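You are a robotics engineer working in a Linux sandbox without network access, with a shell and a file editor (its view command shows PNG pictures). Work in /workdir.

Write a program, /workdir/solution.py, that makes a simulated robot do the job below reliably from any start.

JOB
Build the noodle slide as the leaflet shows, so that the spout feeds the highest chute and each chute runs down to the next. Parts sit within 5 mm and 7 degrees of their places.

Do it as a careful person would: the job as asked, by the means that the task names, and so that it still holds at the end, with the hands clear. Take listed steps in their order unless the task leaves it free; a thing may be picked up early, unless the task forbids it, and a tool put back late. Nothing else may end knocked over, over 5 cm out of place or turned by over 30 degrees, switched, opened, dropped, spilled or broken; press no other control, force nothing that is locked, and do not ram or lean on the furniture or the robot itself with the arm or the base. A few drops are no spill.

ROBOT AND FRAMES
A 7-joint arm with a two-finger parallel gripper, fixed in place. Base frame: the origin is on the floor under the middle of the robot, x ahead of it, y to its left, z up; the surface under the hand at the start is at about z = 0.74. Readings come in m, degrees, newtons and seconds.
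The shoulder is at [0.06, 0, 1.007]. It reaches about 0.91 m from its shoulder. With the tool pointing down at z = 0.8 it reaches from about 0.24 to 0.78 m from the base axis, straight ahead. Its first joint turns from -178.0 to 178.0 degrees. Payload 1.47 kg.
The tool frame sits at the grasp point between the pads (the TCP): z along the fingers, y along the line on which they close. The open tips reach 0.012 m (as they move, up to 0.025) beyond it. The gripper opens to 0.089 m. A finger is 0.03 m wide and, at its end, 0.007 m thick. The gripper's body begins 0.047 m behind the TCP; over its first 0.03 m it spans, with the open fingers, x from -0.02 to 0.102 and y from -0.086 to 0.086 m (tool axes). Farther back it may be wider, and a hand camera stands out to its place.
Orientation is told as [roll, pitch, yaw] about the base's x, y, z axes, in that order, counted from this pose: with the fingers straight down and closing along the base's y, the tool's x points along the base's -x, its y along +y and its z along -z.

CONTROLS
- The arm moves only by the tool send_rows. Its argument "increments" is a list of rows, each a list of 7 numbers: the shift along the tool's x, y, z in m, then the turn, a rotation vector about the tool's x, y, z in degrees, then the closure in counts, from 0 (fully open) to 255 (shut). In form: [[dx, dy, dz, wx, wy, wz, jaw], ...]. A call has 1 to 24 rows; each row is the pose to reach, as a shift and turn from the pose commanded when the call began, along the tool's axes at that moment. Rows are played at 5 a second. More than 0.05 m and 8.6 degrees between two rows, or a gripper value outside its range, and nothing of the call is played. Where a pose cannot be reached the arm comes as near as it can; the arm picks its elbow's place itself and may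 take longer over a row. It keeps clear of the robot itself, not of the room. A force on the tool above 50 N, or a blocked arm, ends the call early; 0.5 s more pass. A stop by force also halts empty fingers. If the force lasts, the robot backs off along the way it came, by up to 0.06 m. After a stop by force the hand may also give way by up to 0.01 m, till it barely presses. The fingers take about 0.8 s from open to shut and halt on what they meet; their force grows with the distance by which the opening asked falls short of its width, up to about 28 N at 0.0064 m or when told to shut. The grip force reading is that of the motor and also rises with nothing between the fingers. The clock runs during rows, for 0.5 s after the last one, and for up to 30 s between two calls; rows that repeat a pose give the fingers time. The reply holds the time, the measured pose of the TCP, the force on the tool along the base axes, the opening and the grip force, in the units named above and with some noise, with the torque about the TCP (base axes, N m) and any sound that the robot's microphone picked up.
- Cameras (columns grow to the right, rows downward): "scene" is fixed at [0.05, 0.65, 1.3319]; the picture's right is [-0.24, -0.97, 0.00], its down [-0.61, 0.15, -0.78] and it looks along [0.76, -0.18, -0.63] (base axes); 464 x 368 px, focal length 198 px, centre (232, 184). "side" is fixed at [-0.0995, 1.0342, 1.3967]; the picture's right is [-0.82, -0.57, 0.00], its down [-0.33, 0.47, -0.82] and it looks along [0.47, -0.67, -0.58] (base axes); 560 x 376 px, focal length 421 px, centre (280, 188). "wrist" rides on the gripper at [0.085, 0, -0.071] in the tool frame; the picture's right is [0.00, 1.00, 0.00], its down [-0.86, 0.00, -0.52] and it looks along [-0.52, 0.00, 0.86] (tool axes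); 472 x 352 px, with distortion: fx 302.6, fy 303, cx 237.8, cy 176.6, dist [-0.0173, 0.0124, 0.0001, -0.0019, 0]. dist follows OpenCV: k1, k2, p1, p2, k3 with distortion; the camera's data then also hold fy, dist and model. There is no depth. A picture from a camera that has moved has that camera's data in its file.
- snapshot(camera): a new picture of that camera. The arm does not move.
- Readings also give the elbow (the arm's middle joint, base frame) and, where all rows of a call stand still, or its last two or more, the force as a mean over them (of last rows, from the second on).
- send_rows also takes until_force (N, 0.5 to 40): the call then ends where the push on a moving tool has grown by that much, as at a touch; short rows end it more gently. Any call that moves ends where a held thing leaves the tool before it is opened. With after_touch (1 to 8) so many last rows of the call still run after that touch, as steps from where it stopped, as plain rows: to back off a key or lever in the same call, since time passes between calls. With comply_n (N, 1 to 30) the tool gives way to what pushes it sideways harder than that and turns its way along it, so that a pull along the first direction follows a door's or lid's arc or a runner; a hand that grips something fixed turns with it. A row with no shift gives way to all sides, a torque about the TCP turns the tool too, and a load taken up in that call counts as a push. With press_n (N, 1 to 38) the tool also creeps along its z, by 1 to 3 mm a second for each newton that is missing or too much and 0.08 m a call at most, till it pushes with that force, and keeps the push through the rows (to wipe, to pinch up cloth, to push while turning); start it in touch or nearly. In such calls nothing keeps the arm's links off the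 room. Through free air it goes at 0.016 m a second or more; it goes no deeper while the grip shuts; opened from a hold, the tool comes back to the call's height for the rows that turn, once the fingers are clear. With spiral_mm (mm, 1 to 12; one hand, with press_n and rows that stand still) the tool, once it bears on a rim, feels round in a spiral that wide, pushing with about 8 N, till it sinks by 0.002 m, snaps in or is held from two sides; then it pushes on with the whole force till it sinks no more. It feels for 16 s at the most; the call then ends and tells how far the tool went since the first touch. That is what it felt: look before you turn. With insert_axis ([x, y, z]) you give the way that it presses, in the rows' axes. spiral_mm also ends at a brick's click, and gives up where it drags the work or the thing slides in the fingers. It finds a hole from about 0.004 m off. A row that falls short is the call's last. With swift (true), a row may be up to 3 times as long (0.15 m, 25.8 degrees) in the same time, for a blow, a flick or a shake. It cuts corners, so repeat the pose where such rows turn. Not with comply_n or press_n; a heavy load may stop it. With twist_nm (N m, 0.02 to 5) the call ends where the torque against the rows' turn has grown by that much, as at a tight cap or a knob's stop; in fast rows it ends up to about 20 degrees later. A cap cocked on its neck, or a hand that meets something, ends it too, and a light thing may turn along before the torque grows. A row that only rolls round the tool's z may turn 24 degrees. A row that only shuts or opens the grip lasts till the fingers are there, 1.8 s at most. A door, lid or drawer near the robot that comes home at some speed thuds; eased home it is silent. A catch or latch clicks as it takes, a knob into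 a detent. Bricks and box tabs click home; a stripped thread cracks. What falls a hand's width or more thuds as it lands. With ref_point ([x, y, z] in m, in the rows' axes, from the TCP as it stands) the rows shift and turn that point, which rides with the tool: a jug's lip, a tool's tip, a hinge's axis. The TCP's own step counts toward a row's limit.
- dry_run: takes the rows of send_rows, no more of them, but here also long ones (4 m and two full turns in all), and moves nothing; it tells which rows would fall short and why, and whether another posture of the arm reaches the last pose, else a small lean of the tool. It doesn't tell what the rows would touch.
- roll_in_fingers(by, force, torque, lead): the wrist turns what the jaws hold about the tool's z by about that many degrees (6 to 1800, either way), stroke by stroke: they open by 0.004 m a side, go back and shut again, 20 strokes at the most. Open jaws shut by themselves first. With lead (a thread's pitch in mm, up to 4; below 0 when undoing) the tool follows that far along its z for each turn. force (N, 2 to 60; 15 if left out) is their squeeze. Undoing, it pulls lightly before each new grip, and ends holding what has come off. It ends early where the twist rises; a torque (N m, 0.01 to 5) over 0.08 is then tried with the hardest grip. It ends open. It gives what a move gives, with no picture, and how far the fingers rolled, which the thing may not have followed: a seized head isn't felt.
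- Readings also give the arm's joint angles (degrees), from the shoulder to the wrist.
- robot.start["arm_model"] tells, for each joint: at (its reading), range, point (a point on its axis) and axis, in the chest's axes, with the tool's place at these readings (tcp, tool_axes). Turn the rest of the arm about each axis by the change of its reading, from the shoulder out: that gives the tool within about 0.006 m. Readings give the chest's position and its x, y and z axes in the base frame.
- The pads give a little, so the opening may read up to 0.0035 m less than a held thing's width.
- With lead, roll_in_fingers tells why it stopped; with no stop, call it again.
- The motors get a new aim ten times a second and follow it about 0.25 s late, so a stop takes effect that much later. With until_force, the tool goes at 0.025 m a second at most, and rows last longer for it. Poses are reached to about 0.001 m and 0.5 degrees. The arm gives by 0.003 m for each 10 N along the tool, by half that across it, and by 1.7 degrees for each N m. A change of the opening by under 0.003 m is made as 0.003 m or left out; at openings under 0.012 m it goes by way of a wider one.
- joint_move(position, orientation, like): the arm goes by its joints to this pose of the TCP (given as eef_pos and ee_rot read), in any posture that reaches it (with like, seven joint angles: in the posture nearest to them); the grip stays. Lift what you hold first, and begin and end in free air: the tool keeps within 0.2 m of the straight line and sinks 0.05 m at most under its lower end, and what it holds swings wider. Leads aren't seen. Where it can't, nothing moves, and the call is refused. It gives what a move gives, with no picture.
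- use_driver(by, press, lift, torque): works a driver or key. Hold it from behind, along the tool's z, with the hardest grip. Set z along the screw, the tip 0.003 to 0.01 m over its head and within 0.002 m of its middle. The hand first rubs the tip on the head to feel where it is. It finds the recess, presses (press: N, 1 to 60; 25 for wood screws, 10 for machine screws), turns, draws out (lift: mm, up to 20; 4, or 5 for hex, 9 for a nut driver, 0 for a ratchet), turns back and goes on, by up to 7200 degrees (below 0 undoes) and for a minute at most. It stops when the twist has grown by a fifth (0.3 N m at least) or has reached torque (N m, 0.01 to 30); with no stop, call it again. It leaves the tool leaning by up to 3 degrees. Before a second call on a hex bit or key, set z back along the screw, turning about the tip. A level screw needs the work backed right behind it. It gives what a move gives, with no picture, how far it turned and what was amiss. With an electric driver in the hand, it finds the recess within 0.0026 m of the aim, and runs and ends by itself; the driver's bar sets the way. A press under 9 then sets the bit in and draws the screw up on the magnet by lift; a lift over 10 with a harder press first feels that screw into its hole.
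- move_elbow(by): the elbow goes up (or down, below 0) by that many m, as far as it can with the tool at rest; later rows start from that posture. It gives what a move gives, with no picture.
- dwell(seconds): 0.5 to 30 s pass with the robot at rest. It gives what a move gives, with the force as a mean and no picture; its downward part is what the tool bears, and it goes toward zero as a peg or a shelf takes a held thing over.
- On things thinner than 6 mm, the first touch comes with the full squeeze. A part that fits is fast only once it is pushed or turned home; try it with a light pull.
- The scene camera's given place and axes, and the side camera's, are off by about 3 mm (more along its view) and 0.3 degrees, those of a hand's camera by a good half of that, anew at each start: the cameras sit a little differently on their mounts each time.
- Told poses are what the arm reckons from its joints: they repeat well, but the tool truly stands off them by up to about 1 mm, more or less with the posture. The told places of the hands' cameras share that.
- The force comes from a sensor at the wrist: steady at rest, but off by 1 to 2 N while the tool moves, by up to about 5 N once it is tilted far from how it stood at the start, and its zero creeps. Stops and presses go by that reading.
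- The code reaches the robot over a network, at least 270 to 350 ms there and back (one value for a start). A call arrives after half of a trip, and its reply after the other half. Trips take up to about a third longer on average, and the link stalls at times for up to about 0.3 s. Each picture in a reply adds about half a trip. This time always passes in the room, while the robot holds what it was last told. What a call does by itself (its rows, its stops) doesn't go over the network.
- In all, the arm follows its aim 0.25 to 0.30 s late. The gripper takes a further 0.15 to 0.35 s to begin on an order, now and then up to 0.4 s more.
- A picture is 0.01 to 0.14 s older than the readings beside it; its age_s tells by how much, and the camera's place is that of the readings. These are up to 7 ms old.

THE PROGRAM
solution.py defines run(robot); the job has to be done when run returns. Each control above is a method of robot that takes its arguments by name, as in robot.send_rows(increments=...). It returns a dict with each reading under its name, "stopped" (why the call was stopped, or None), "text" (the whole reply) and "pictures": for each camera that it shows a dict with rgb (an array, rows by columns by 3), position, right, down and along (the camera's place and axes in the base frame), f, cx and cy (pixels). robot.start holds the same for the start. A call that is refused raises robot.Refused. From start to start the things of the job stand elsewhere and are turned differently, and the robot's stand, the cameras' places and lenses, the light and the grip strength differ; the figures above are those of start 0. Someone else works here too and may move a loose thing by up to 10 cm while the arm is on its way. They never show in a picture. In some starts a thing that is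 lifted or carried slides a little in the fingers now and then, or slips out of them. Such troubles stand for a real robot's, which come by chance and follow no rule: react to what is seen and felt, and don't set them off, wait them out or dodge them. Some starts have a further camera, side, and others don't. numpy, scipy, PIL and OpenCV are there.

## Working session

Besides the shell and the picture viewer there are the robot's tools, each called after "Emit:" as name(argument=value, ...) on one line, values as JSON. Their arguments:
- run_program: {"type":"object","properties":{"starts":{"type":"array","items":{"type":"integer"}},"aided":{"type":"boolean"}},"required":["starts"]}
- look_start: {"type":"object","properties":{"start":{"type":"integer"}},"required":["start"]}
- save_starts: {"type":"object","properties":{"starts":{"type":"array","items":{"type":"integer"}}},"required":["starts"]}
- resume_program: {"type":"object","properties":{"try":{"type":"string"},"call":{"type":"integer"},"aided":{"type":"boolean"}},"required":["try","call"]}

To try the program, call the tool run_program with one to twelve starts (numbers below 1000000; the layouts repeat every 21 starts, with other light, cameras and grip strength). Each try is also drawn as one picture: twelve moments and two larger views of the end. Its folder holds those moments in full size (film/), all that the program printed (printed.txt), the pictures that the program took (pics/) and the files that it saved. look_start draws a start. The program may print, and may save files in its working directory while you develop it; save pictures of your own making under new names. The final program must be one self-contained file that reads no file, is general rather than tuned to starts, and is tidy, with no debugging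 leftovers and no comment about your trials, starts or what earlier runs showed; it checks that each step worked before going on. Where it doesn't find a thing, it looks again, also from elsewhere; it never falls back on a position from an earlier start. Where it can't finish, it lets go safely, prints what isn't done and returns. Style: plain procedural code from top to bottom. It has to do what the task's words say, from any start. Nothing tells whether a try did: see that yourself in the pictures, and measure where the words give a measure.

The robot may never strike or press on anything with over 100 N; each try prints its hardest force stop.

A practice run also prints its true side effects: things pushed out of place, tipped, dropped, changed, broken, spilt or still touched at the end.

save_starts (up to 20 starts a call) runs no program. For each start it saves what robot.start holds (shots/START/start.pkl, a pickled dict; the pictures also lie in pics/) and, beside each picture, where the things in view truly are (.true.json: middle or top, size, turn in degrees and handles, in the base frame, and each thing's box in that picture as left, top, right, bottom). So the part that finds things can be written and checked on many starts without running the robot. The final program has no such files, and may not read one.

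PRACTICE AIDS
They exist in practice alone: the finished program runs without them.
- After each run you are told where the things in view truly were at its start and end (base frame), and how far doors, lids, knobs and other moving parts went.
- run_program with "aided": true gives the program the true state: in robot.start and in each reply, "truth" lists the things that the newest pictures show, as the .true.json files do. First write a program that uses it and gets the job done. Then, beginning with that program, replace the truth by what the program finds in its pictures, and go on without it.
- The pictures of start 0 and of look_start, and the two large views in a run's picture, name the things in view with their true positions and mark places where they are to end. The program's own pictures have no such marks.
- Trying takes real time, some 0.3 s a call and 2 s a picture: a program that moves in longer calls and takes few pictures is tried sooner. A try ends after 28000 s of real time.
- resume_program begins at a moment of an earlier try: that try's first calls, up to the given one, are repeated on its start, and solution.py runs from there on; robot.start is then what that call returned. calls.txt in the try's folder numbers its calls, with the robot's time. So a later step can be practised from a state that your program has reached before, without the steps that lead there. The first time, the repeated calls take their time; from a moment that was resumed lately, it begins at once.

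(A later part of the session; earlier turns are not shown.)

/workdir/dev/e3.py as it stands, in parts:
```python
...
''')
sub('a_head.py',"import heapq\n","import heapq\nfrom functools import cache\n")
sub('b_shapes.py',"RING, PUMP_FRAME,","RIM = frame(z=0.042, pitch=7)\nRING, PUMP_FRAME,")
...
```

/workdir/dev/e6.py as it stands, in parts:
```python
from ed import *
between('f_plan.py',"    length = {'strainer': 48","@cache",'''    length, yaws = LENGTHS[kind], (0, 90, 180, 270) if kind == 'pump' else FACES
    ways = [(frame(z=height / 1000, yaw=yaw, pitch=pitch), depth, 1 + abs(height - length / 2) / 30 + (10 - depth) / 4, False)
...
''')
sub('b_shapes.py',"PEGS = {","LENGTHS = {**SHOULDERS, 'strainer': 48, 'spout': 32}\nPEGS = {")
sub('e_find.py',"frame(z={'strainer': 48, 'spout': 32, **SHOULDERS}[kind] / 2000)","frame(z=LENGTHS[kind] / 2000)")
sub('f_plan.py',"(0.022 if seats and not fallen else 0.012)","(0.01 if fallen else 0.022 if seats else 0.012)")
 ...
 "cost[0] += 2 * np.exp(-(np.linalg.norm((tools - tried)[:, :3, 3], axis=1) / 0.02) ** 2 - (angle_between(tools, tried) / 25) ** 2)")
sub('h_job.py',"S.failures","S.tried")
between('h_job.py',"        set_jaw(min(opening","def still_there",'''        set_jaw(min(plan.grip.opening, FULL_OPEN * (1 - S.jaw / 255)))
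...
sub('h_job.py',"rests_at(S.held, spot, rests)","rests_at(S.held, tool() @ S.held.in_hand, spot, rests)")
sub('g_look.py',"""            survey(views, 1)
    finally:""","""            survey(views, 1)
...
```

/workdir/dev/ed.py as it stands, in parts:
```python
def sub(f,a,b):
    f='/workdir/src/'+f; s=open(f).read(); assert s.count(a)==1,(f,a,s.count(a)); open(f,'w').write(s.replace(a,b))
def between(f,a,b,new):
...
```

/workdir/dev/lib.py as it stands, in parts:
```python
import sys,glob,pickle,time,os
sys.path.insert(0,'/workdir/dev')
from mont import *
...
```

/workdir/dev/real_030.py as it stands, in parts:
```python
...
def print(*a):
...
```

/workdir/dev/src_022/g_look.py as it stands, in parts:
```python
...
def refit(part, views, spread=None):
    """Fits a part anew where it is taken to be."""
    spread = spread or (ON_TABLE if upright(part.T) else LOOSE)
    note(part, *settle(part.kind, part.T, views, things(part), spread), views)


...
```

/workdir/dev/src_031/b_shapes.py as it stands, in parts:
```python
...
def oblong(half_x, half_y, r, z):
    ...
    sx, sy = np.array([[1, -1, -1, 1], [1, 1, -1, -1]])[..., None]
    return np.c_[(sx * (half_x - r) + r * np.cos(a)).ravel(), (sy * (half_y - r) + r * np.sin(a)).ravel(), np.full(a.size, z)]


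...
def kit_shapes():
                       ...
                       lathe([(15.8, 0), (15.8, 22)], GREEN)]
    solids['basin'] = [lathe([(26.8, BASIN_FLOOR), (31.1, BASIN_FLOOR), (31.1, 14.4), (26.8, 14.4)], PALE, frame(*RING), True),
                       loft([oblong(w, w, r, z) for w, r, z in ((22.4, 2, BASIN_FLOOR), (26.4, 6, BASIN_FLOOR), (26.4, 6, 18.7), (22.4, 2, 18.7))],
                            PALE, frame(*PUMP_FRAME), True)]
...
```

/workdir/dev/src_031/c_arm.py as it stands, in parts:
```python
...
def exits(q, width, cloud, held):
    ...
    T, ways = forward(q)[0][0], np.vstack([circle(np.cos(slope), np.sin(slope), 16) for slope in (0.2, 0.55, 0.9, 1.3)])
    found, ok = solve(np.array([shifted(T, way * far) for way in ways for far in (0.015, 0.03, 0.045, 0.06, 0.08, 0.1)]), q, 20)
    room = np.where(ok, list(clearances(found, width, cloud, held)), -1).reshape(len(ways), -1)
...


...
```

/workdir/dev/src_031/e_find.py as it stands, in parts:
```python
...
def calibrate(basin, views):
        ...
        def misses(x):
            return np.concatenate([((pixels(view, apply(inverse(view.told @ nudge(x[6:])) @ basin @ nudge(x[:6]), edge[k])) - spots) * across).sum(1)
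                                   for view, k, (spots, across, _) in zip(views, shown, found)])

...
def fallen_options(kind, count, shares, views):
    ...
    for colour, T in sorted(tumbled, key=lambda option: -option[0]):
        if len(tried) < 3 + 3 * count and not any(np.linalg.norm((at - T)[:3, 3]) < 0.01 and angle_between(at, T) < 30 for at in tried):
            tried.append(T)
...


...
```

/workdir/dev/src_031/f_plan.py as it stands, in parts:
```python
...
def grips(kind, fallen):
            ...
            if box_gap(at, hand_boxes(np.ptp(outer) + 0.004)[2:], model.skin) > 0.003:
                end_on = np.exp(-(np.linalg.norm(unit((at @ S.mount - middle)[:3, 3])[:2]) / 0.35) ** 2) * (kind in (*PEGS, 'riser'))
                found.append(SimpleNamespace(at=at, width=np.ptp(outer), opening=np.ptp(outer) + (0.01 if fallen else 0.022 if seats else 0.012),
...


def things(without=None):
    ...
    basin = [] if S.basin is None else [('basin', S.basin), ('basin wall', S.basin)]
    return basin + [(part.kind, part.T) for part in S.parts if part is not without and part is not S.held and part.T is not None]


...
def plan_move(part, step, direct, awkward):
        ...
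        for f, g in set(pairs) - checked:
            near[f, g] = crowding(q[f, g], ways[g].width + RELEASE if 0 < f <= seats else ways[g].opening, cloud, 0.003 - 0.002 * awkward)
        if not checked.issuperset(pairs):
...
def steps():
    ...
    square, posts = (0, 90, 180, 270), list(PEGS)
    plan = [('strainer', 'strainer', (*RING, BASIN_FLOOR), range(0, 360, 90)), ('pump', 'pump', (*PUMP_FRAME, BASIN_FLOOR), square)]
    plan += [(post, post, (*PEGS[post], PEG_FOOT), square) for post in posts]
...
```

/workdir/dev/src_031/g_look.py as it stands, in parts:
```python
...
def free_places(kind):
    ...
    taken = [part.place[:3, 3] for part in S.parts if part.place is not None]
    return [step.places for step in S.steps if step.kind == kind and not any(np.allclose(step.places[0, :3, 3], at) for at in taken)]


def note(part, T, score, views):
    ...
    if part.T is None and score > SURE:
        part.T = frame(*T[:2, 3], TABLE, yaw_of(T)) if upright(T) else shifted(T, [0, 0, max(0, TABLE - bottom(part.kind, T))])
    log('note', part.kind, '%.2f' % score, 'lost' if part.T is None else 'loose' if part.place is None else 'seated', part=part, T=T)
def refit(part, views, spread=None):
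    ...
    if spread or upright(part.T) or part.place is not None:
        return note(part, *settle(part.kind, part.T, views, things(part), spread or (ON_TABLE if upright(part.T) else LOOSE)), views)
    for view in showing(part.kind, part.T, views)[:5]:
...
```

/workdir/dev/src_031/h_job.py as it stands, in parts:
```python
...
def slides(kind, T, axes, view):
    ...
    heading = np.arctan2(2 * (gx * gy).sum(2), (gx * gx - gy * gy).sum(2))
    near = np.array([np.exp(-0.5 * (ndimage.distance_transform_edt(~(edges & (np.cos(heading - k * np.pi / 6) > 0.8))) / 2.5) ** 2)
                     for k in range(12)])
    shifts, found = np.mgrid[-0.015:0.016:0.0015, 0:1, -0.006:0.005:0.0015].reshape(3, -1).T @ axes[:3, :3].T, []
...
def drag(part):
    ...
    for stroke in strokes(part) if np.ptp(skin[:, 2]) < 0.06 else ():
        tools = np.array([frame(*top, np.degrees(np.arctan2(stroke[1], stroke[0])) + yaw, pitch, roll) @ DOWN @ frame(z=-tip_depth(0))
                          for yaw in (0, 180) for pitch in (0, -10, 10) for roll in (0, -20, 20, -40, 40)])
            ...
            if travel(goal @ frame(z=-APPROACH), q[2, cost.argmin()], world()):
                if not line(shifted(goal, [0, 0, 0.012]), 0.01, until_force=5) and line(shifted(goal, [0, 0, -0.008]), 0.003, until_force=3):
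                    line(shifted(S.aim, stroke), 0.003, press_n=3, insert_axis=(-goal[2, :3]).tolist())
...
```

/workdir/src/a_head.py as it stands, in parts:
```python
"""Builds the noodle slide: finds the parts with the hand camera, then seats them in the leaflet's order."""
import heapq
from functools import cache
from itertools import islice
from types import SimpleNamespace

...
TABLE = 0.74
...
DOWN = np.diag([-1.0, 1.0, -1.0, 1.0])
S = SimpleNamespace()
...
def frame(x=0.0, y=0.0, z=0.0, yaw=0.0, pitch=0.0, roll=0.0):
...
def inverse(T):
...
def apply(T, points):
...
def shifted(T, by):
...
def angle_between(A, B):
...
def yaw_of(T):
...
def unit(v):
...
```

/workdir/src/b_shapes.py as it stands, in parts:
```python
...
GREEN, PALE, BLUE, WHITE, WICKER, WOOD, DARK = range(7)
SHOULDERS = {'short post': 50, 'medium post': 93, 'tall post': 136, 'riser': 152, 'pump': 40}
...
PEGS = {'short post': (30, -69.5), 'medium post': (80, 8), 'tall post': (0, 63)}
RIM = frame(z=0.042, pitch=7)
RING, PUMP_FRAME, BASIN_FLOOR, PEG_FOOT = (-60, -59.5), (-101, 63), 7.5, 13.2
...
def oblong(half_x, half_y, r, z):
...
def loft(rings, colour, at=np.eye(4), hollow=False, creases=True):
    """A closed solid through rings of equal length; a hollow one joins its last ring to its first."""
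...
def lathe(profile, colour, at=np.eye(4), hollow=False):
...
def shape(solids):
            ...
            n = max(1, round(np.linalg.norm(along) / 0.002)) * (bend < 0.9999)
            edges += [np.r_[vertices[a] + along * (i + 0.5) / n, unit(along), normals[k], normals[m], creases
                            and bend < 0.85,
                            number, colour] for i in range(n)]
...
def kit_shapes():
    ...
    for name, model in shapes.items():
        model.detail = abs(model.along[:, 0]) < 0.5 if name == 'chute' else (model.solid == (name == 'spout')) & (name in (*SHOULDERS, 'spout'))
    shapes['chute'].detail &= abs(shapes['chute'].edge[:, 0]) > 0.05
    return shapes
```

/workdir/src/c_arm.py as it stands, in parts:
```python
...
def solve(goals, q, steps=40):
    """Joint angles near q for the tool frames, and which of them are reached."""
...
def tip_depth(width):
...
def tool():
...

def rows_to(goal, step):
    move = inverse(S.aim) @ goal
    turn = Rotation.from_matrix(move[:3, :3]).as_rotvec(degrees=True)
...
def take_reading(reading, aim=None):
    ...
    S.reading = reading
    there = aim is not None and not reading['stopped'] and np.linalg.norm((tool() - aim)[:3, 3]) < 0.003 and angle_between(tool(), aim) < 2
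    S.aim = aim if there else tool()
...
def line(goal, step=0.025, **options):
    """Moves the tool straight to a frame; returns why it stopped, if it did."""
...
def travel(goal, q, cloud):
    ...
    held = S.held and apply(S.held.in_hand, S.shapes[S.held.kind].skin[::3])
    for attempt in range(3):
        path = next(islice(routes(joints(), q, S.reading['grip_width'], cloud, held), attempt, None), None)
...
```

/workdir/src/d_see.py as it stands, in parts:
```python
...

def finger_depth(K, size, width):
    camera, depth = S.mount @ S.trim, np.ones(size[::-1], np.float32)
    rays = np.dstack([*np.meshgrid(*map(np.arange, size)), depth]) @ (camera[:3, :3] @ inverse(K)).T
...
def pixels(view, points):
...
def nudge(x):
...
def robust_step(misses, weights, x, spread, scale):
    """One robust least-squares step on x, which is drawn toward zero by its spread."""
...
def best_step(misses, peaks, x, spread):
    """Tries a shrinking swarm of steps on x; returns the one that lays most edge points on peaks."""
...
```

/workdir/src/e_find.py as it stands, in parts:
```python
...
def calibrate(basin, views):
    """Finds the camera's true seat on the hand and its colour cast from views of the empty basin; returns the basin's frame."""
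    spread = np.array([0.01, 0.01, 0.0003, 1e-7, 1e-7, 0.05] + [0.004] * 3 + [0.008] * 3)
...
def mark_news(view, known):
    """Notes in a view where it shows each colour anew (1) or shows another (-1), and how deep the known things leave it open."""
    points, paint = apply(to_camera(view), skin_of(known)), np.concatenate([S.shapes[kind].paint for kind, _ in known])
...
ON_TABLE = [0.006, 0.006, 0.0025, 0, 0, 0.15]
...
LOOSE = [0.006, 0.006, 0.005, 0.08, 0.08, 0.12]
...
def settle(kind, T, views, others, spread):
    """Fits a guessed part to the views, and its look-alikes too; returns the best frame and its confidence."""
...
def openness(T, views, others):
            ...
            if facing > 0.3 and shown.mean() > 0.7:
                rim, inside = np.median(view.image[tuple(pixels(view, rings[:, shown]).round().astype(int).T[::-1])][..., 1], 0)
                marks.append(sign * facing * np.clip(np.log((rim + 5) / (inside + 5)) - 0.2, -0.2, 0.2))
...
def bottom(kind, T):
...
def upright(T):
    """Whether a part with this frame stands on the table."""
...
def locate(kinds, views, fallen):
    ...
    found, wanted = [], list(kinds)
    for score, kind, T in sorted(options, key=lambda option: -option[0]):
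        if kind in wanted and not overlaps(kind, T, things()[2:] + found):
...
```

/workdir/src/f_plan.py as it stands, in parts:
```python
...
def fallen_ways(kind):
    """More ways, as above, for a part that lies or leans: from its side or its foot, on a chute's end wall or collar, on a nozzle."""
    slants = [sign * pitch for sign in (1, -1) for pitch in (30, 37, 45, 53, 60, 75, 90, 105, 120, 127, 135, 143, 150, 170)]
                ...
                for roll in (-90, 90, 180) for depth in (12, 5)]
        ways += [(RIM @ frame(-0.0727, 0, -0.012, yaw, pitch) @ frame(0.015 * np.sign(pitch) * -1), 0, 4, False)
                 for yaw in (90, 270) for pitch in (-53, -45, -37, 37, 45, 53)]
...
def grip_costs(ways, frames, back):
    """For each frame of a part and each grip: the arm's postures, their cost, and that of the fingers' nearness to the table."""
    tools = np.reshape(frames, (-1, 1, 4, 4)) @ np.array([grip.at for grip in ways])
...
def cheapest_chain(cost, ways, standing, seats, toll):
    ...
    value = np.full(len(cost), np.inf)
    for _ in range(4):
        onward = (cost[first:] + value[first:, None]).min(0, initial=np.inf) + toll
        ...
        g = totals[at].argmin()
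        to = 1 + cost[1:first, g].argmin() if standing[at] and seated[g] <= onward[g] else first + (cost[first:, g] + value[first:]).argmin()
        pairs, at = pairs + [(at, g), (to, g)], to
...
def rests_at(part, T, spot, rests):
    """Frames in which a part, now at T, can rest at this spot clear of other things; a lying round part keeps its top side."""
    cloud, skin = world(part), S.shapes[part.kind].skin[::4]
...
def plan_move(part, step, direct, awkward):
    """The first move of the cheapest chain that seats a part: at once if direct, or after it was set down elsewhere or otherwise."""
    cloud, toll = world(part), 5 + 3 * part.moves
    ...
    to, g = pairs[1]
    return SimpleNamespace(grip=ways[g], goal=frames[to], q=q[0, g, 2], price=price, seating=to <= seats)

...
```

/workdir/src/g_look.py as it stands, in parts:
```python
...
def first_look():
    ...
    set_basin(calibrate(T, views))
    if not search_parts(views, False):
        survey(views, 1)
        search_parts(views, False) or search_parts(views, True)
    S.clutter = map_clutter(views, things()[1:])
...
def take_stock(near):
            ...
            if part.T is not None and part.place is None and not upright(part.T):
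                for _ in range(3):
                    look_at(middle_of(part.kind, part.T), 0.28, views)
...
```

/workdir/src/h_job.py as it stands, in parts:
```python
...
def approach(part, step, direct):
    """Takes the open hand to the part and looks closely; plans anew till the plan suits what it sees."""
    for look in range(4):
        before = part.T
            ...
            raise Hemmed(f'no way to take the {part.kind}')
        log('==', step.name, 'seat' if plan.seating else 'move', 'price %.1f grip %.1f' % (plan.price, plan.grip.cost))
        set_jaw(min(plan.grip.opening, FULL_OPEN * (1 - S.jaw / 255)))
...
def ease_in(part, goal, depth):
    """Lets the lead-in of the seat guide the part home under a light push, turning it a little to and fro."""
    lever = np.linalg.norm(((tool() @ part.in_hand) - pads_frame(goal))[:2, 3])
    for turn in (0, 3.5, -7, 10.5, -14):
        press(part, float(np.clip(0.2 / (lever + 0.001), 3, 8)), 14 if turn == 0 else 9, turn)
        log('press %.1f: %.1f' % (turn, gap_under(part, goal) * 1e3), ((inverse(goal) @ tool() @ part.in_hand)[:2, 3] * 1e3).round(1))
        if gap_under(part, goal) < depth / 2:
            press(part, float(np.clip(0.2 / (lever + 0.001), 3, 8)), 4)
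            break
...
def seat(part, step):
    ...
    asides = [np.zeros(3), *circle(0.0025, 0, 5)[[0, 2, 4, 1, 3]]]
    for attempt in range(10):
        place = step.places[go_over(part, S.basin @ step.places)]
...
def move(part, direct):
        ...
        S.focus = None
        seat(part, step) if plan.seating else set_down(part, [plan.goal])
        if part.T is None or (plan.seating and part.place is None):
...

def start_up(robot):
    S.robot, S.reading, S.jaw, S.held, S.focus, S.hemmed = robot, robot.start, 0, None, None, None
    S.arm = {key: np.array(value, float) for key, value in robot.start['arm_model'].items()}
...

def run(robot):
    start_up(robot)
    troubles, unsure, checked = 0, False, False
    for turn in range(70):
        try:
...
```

```bash
cd /workdir; python - <<'E'
import sys,re; sys.path.insert(0,'/workdir/dev')
from ed import *
def rx(f,a,b):
    """replace text a (whitespace-insensitive) by b"""
    f='/workdir/src/'+f; s=open(f).read(); p=r'\s+'.join(map(re.escape,a.split()))
    m=re.findall(p,s); assert len(m)==1,(f,a,len(m)); open(f,'w').write(re.sub(p,lambda _:b,s))
rx('a_head.py','''"""Builds the noodle slide: finds the parts with the hand camera, then seats them in the leaflet's order."""''',
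'''"""Builds the noodle slide: finds the parts with the hand camera, then seats them in the leaflet's order.

Frames are 4 x 4 matrices in the robot's base frame, in m and degrees. S holds what is known so far: the newest reading,
the basin's frame and, for each part, its frame T (None while unknown) and its place in the basin (None while loose).
"""''')
rx('b_shapes.py',"""return np.c_[(sx * (half_x - r) + r * np.cos(a)).ravel(), (sy * (half_y - r) + r * np.sin(a)).ravel(), np.full(a.size, z)]""",
"""x, y = sx * (half_x - r) + r * np.cos(a), sy * (half_y - r) + r * np.sin(a)
    return np.c_[x.ravel(), y.ravel(), np.full(a.size, z)]""")
rx('b_shapes.py',"""normals[k], normals[m], creases and bend < 0.85, number, colour] for""","""normals[k], normals[m],
                            creases and bend < 0.85, number, colour] for""")
rx('b_shapes.py',"""solids['basin'] = [lathe([(26.8, BASIN_FLOOR), (31.1, BASIN_FLOOR), (31.1, 14.4), (26.8, 14.4)], PALE, frame(*RING), True),
 loft([oblong(w, w, r, z) for w, r, z in ((22.4, 2, BASIN_FLOOR), (26.4, 6, BASIN_FLOOR), (26.4, 6, 18.7), (22.4, 2, 18.7))], PALE, frame(*PUMP_FRAME), True)]""",
"""ring = [(26.8, BASIN_FLOOR), (31.1, BASIN_FLOOR), (31.1, 14.4), (26.8, 14.4)]
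    square = [(22.4, 2, BASIN_FLOOR), (26.4, 6, BASIN_FLOOR), (26.4, 6, 18.7), (22.4, 2, 18.7)]
    solids['basin'] = [lathe(ring, PALE, frame(*RING), True),
                       loft([oblong(w, w, r, z) for w, r, z in square], PALE, frame(*PUMP_FRAME), True)]""")
rx('b_shapes.py',"""model.detail = abs(model.along[:, 0]) < 0.5 if name == 'chute' else (model.solid == (name == 'spout')) & (name in (*SHOULDERS, 'spout'))
 shapes['chute'].detail &= abs(shapes['chute'].edge[:, 0]) > 0.05""",
"""model.detail = (model.solid == 0) & (name in SHOULDERS)
    shapes['spout'].detail = shapes['spout'].solid == 1
    shapes['chute'].detail = (abs(shapes['chute'].along[:, 0]) < 0.5) & (abs(shapes['chute'].edge[:, 0]) > 0.05)""")
rx('c_arm.py',"""found, ok = solve(np.array([shifted(T, way * far) for way in ways for far in (0.015, 0.03, 0.045, 0.06, 0.08, 0.1)]), q, 20)""",
"""goals = np.array([shifted(T, way * far) for way in ways for far in (0.015, 0.03, 0.045, 0.06, 0.08, 0.1)])
    found, ok = solve(goals, q, 20)""")
rx('c_arm.py',"""there = aim is not None and not reading['stopped'] and np.linalg.norm((tool() - aim)[:3, 3]) < 0.003 and angle_between(tool(), aim) < 2""",
"""there = (aim is not None and not reading['stopped']
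             and np.linalg.norm((tool() - aim)[:3, 3]) < 0.003 and angle_between(tool(), aim) < 2)""")
rx('c_arm.py',"""def rows_to(goal, step):""",'''def rows_to(goal, step):
    """Rows, at most a step long each, that take the tool straight to a frame."""''')
rx('c_arm.py',"""n = max(1, int(np.ceil(max(np.linalg.norm(move[:3, 3]) / step, np.linalg.norm(turn) / 6)))) n = min(n, 22)""",
"""n = int(np.clip(np.ceil(max(np.linalg.norm(move[:3, 3]) / step, np.linalg.norm(turn) / 6)), 1, 22))""")
rx('d_see.py',"""if len(weights): x = best_step(misses, weights, x, spread) if reach > 3 else robust_step(misses, weights, x, spread, 0.35 * reach)""",
"""if len(weights) and reach > 3:
            x = best_step(misses, weights, x, spread)
        elif len(weights):
            x = robust_step(misses, weights, x, spread, 0.35 * reach)""")
rx('d_see.py',"""def finger_depth(K, size, width):""",'''def finger_depth(K, size, width):
    """For each pixel the depth at which its ray meets a finger, or 1 where it meets none."""''')
rx('e_find.py','''"""Finds the camera's true seat on the hand and its colour cast from views of the empty basin; returns the basin's frame."""''',
'''"""Finds the camera's true seat and its colour cast from views of the empty basin; returns the basin's frame."""''')
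rx('e_find.py',"""return np.concatenate([((pixels(view, apply(inverse(view.told @ nudge(x[6:])) @ basin @ nudge(x[:6]), edge[k])) - spots) * across).sum(1)
for view, k, (spots, across, _) in zip(views, shown, found)])""",
"""frames = [inverse(view.told @ nudge(x[6:])) @ basin @ nudge(x[:6]) for view in views]
            return np.concatenate([((pixels(view, apply(M, edge[k])) - spots) * across).sum(1)
                                   for view, M, k, (spots, across, _) in zip(views, frames, shown, found)])""")
rx('e_find.py','''"""Notes in a view where it shows each colour anew (1) or shows another (-1), and how deep the known things leave it open."""''',
'''"""Notes where a view shows each colour anew (1) or another one (-1), and how deep the known things leave it open."""''')
rx('e_find.py',"""rim, inside = np.median(view.image[tuple(pixels(view, rings[:, shown]).round().astype(int).T[::-1])][..., 1], 0)""",
"""i, j = pixels(view, rings[:, shown]).round().astype(int).T
                rim, inside = np.median(view.image[j, i, 1], 0)""")
rx('e_find.py',"""rim = frame(*(T @ RIM)[:3, 3]) T = rim @ nudge(np.r_[0, 0, 0, Rotation.align_vectors([0, 0, 1], ups[ups[:, 2].argmax()])[0].as_rotvec()]) @ inverse(rim) @ T""",
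"""rim, turn = frame(*(T @ RIM)[:3, 3]), Rotation.align_vectors([0, 0, 1], ups[ups[:, 2].argmax()])[0].as_rotvec()
    T = rim @ nudge(np.r_[0, 0, 0, turn]) @ inverse(rim) @ T""")
rx('e_find.py',"""if len(tried) < 3 + 3 * count and not any(np.linalg.norm((at - T)[:3, 3]) < 0.01 and angle_between(at, T) < 30 for at in tried):""",
"""repeated = any(np.linalg.norm((at - T)[:3, 3]) < 0.01 and angle_between(at, T) < 30 for at in tried)
        if len(tried) < 3 + 3 * count and not repeated:""")
rx('e_find.py',"for score, kind, T in sorted(options,","for _, kind, T in sorted(options,")
rx('f_plan.py','''"""More ways, as above, for a part that lies or leans: from its side or its foot, on a chute's end wall or collar, on a nozzle."""''',
'''"""More ways for a part that lies or leans: from its side or its foot, on a chute's end wall or collar, on a nozzle."""''')
rx('f_plan.py','''"""For each frame of a part and each grip: the arm's postures, their cost, and that of the fingers' nearness to the table."""''',
'''"""For each frame of a part and each grip: the arm's postures, their cost, and that of fingers near the table."""''')
rx('f_plan.py','''"""Frames in which a part, now at T, can rest at this spot clear of other things; a lying round part keeps its top side."""''',
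'''"""Frames in which a part, now at T, can rest freely at this spot; a lying round part keeps its top side."""''')
rx('f_plan.py','''"""The first move of the cheapest chain that seats a part: at once if direct, or after it was set down elsewhere or otherwise."""''',
'''"""The first move of the cheapest chain that seats a part; unless direct, the part is set down at least once."""''')
rx('f_plan.py',"""to = 1 + cost[1:first, g].argmin() if standing[at] and seated[g] <= onward[g] else first + (cost[first:, g] + value[first:]).argmin()""",
"""done = standing[at] and seated[g] <= onward[g]
        to = 1 + cost[1:first, g].argmin() if done else first + (cost[first:, g] + value[first:]).argmin()""")
rx('f_plan.py',"""end_on = np.exp(-(np.linalg.norm(unit((at @ S.mount - middle)[:3, 3])[:2]) / 0.35) ** 2) * (kind in (*PEGS, 'riser'))""",
"""sight = unit((at @ S.mount - middle)[:3, 3])
                end_on = np.exp(-(np.linalg.norm(sight[:2]) / 0.35) ** 2) * (kind in (*PEGS, 'riser'))""")
rx('f_plan.py',"""return basin + [(part.kind, part.T) for part in S.parts if part is not without and part is not S.held and part.T is not None]""",
"""return basin + [(part.kind, part.T) for part in S.parts
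                    if part is not without and part is not S.held and part.T is not None]""")
rx('f_plan.py',"""near[f, g] = crowding(q[f, g], ways[g].width + RELEASE if 0 < f <= seats else ways[g].opening, cloud, 0.003 - 0.002 * awkward)""",
"""opening = ways[g].width + RELEASE if 0 < f <= seats else ways[g].opening
            near[f, g] = crowding(q[f, g], opening, cloud, 0.003 - 0.002 * awkward)""")
rx('f_plan.py',"""plan = [('strainer', 'strainer', (*RING, BASIN_FLOOR), range(0, 360, 90)), ('pump', 'pump', (*PUMP_FRAME, BASIN_FLOOR), square)]""",
"""plan = [('strainer', 'strainer', (*RING, BASIN_FLOOR), square), ('pump', 'pump', (*PUMP_FRAME, BASIN_FLOOR), square)]""")
rx('f_plan.py',"frame(0.015 * np.sign(pitch) * -1)","frame(-0.015 * np.sign(pitch))")
rx('g_look.py',"""return [step.places for step in S.steps if step.kind == kind and not any(np.allclose(step.places[0, :3, 3], at) for at in taken)]""",
"""return [step.places for step in S.steps
            if step.kind == kind and not any(np.allclose(step.places[0, :3, 3], at) for at in taken)]""")
rx('g_look.py',"""part.T = frame(*T[:2, 3], TABLE, yaw_of(T)) if upright(T) else shifted(T, [0, 0, max(0, TABLE - bottom(part.kind, T))])""",
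"""sunk = max(0, TABLE - bottom(part.kind, T))
        part.T = frame(*T[:2, 3], TABLE, yaw_of(T)) if upright(T) else shifted(T, [0, 0, sunk])""")
rx('g_look.py',"""return note(part, *settle(part.kind, part.T, views, things(part), spread or (ON_TABLE if upright(part.T) else LOOSE)), views)""",
"""spread = spread or (ON_TABLE if upright(part.T) else LOOSE)
        return note(part, *settle(part.kind, part.T, views, things(part), spread), views)""")
rx('g_look.py',"for attempt in range(3):","for _ in range(3):")
rx('h_job.py',"for look in range(4):","for _ in range(4):")
rx('h_job.py',"for attempt in range(10):","for _ in range(10):")
rx('h_job.py',"for attempt in range(3):","for _ in range(3):")
rx('h_job.py',"for turn in range(70):","for _ in range(70):")
rx('h_job.py',"""near = np.array([np.exp(-0.5 * (ndimage.distance_transform_edt(~(edges & (np.cos(heading - k * np.pi / 6) > 0.8))) / 2.5) ** 2)
for k in range(12)])""",
"""apart = np.array([ndimage.distance_transform_edt(~edges | (np.cos(heading - k * np.pi / 6) <= 0.8)) for k in range(12)])
    near = np.exp(-0.5 * (apart / 2.5) ** 2)""")
rx('h_job.py',"""tools = np.array([frame(*top, np.degrees(np.arctan2(stroke[1], stroke[0])) + yaw, pitch, roll) @ DOWN @ frame(z=-tip_depth(0))""",
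"""heading = np.degrees(np.arctan2(stroke[1], stroke[0]))
        tools = np.array([frame(*top, heading + yaw, pitch, roll) @ DOWN @ frame(z=-tip_depth(0))""")
rx('h_job.py',"""if not line(shifted(goal, [0, 0, 0.012]), 0.01, until_force=5) and line(shifted(goal, [0, 0, -0.008]), 0.003, until_force=3):""",
"""blocked = line(shifted(goal, [0, 0, 0.012]), 0.01, until_force=5)
                if not blocked and line(shifted(goal, [0, 0, -0.008]), 0.003, until_force=3):""")
rx('h_job.py',"""lever = np.linalg.norm(((tool() @ part.in_hand) - pads_frame(goal))[:2, 3])""","""lever = np.linalg.norm(((tool() @ part.in_hand) - pads_frame(goal))[:2, 3])
    force = float(np.clip(0.2 / (lever + 0.001), 3, 8))""")
rx('h_job.py',"press(part, float(np.clip(0.2 / (lever + 0.001), 3, 8)), 14 if","press(part, force, 14 if")
rx('h_job.py',"press(part, float(np.clip(0.2 / (lever + 0.001), 3, 8)), 4)","press(part, force, 4)")
rx('h_job.py',"seat(part, step) if plan.seating else set_down(part, [plan.goal])","""if plan.seating:
            seat(part, step)
        else:
            set_down(part, [plan.goal])""")
rx('h_job.py',"def start_up(robot):",'''def start_up(robot):
    """Reads the arm's model and the hand camera's place, and makes the shapes of the kit."""''')
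rx('h_job.py',"def run(robot):",'''def run(robot):
    """Does the leaflet's steps in order, looks round again after any trouble, and checks the whole at the end."""''')
rx('h_job.py',"""except Trouble as trouble: print(trouble) troubles,""","""except (Trouble, robot.Refused, ValueError) as trouble:
            print(trouble)
            troubles,""")
rx('h_job.py',"""rise() except Trouble as trouble:""","""rise()
    except (Trouble, robot.Refused) as trouble:""")
rx('g_look.py',"""search_parts(views, False) or search_parts(views, True)""","""if not search_parts(views, False):
            search_parts(views, True)""")
rx('f_plan.py',"price=price, seating=to <= seats)","seating=to <= seats)")
rx('h_job.py',"'price %.1f grip %.1f' % (plan.price, plan.grip.cost)","'grip %.1f' % plan.grip.cost")
E
sed -i 's/+'"'"':%.1f'"'"'%p.price//' dev/u9.py
dev/build.sh final; awk 'length>124' solution.py; grep -n "log\b\|log(" solution.py | grep -v "np.log" ; python - <<'E'
import ast
src=open('/workdir/solution.py').read()
old=open('/workdir/dev/real_030.py').read()
a={};b={}
exec(compile(src,'a','exec'),a); exec(compile(old,'b','exec'),b)
A,B=a['kit_shapes'](),b['kit_shapes']()
import numpy as np
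for k in A:
    for f in vars(A[k]): assert np.array_equal(getattr(A[k],f),getattr(B[k],f)),(k,f)
print('shapes same')
E
grep -n '^#\| # ' solution.py
```

```text
1789 lines
shapes same
31:# ---------------------------------------------------------------- frames
70:# ---------------------------------------------------------------- shapes of the kit (given in mm)
190:# ---------------------------------------------------------------- the arm: kinematics, clearance, paths
354:# ---------------------------------------------------------------- moving
426:# ---------------------------------------------------------------- pictures and fitting shapes to them
628:# ---------------------------------------------------------------- finding things by colour
995:# ---------------------------------------------------------------- planning grips
1216:# ---------------------------------------------------------------- looking round
1410:# ---------------------------------------------------------------- picking and putting
1650:# ---------------------------------------------------------------- the job
```

```bash
cd /workdir; cp solution.py dev/final_032.py
```

```text
(no output)
```

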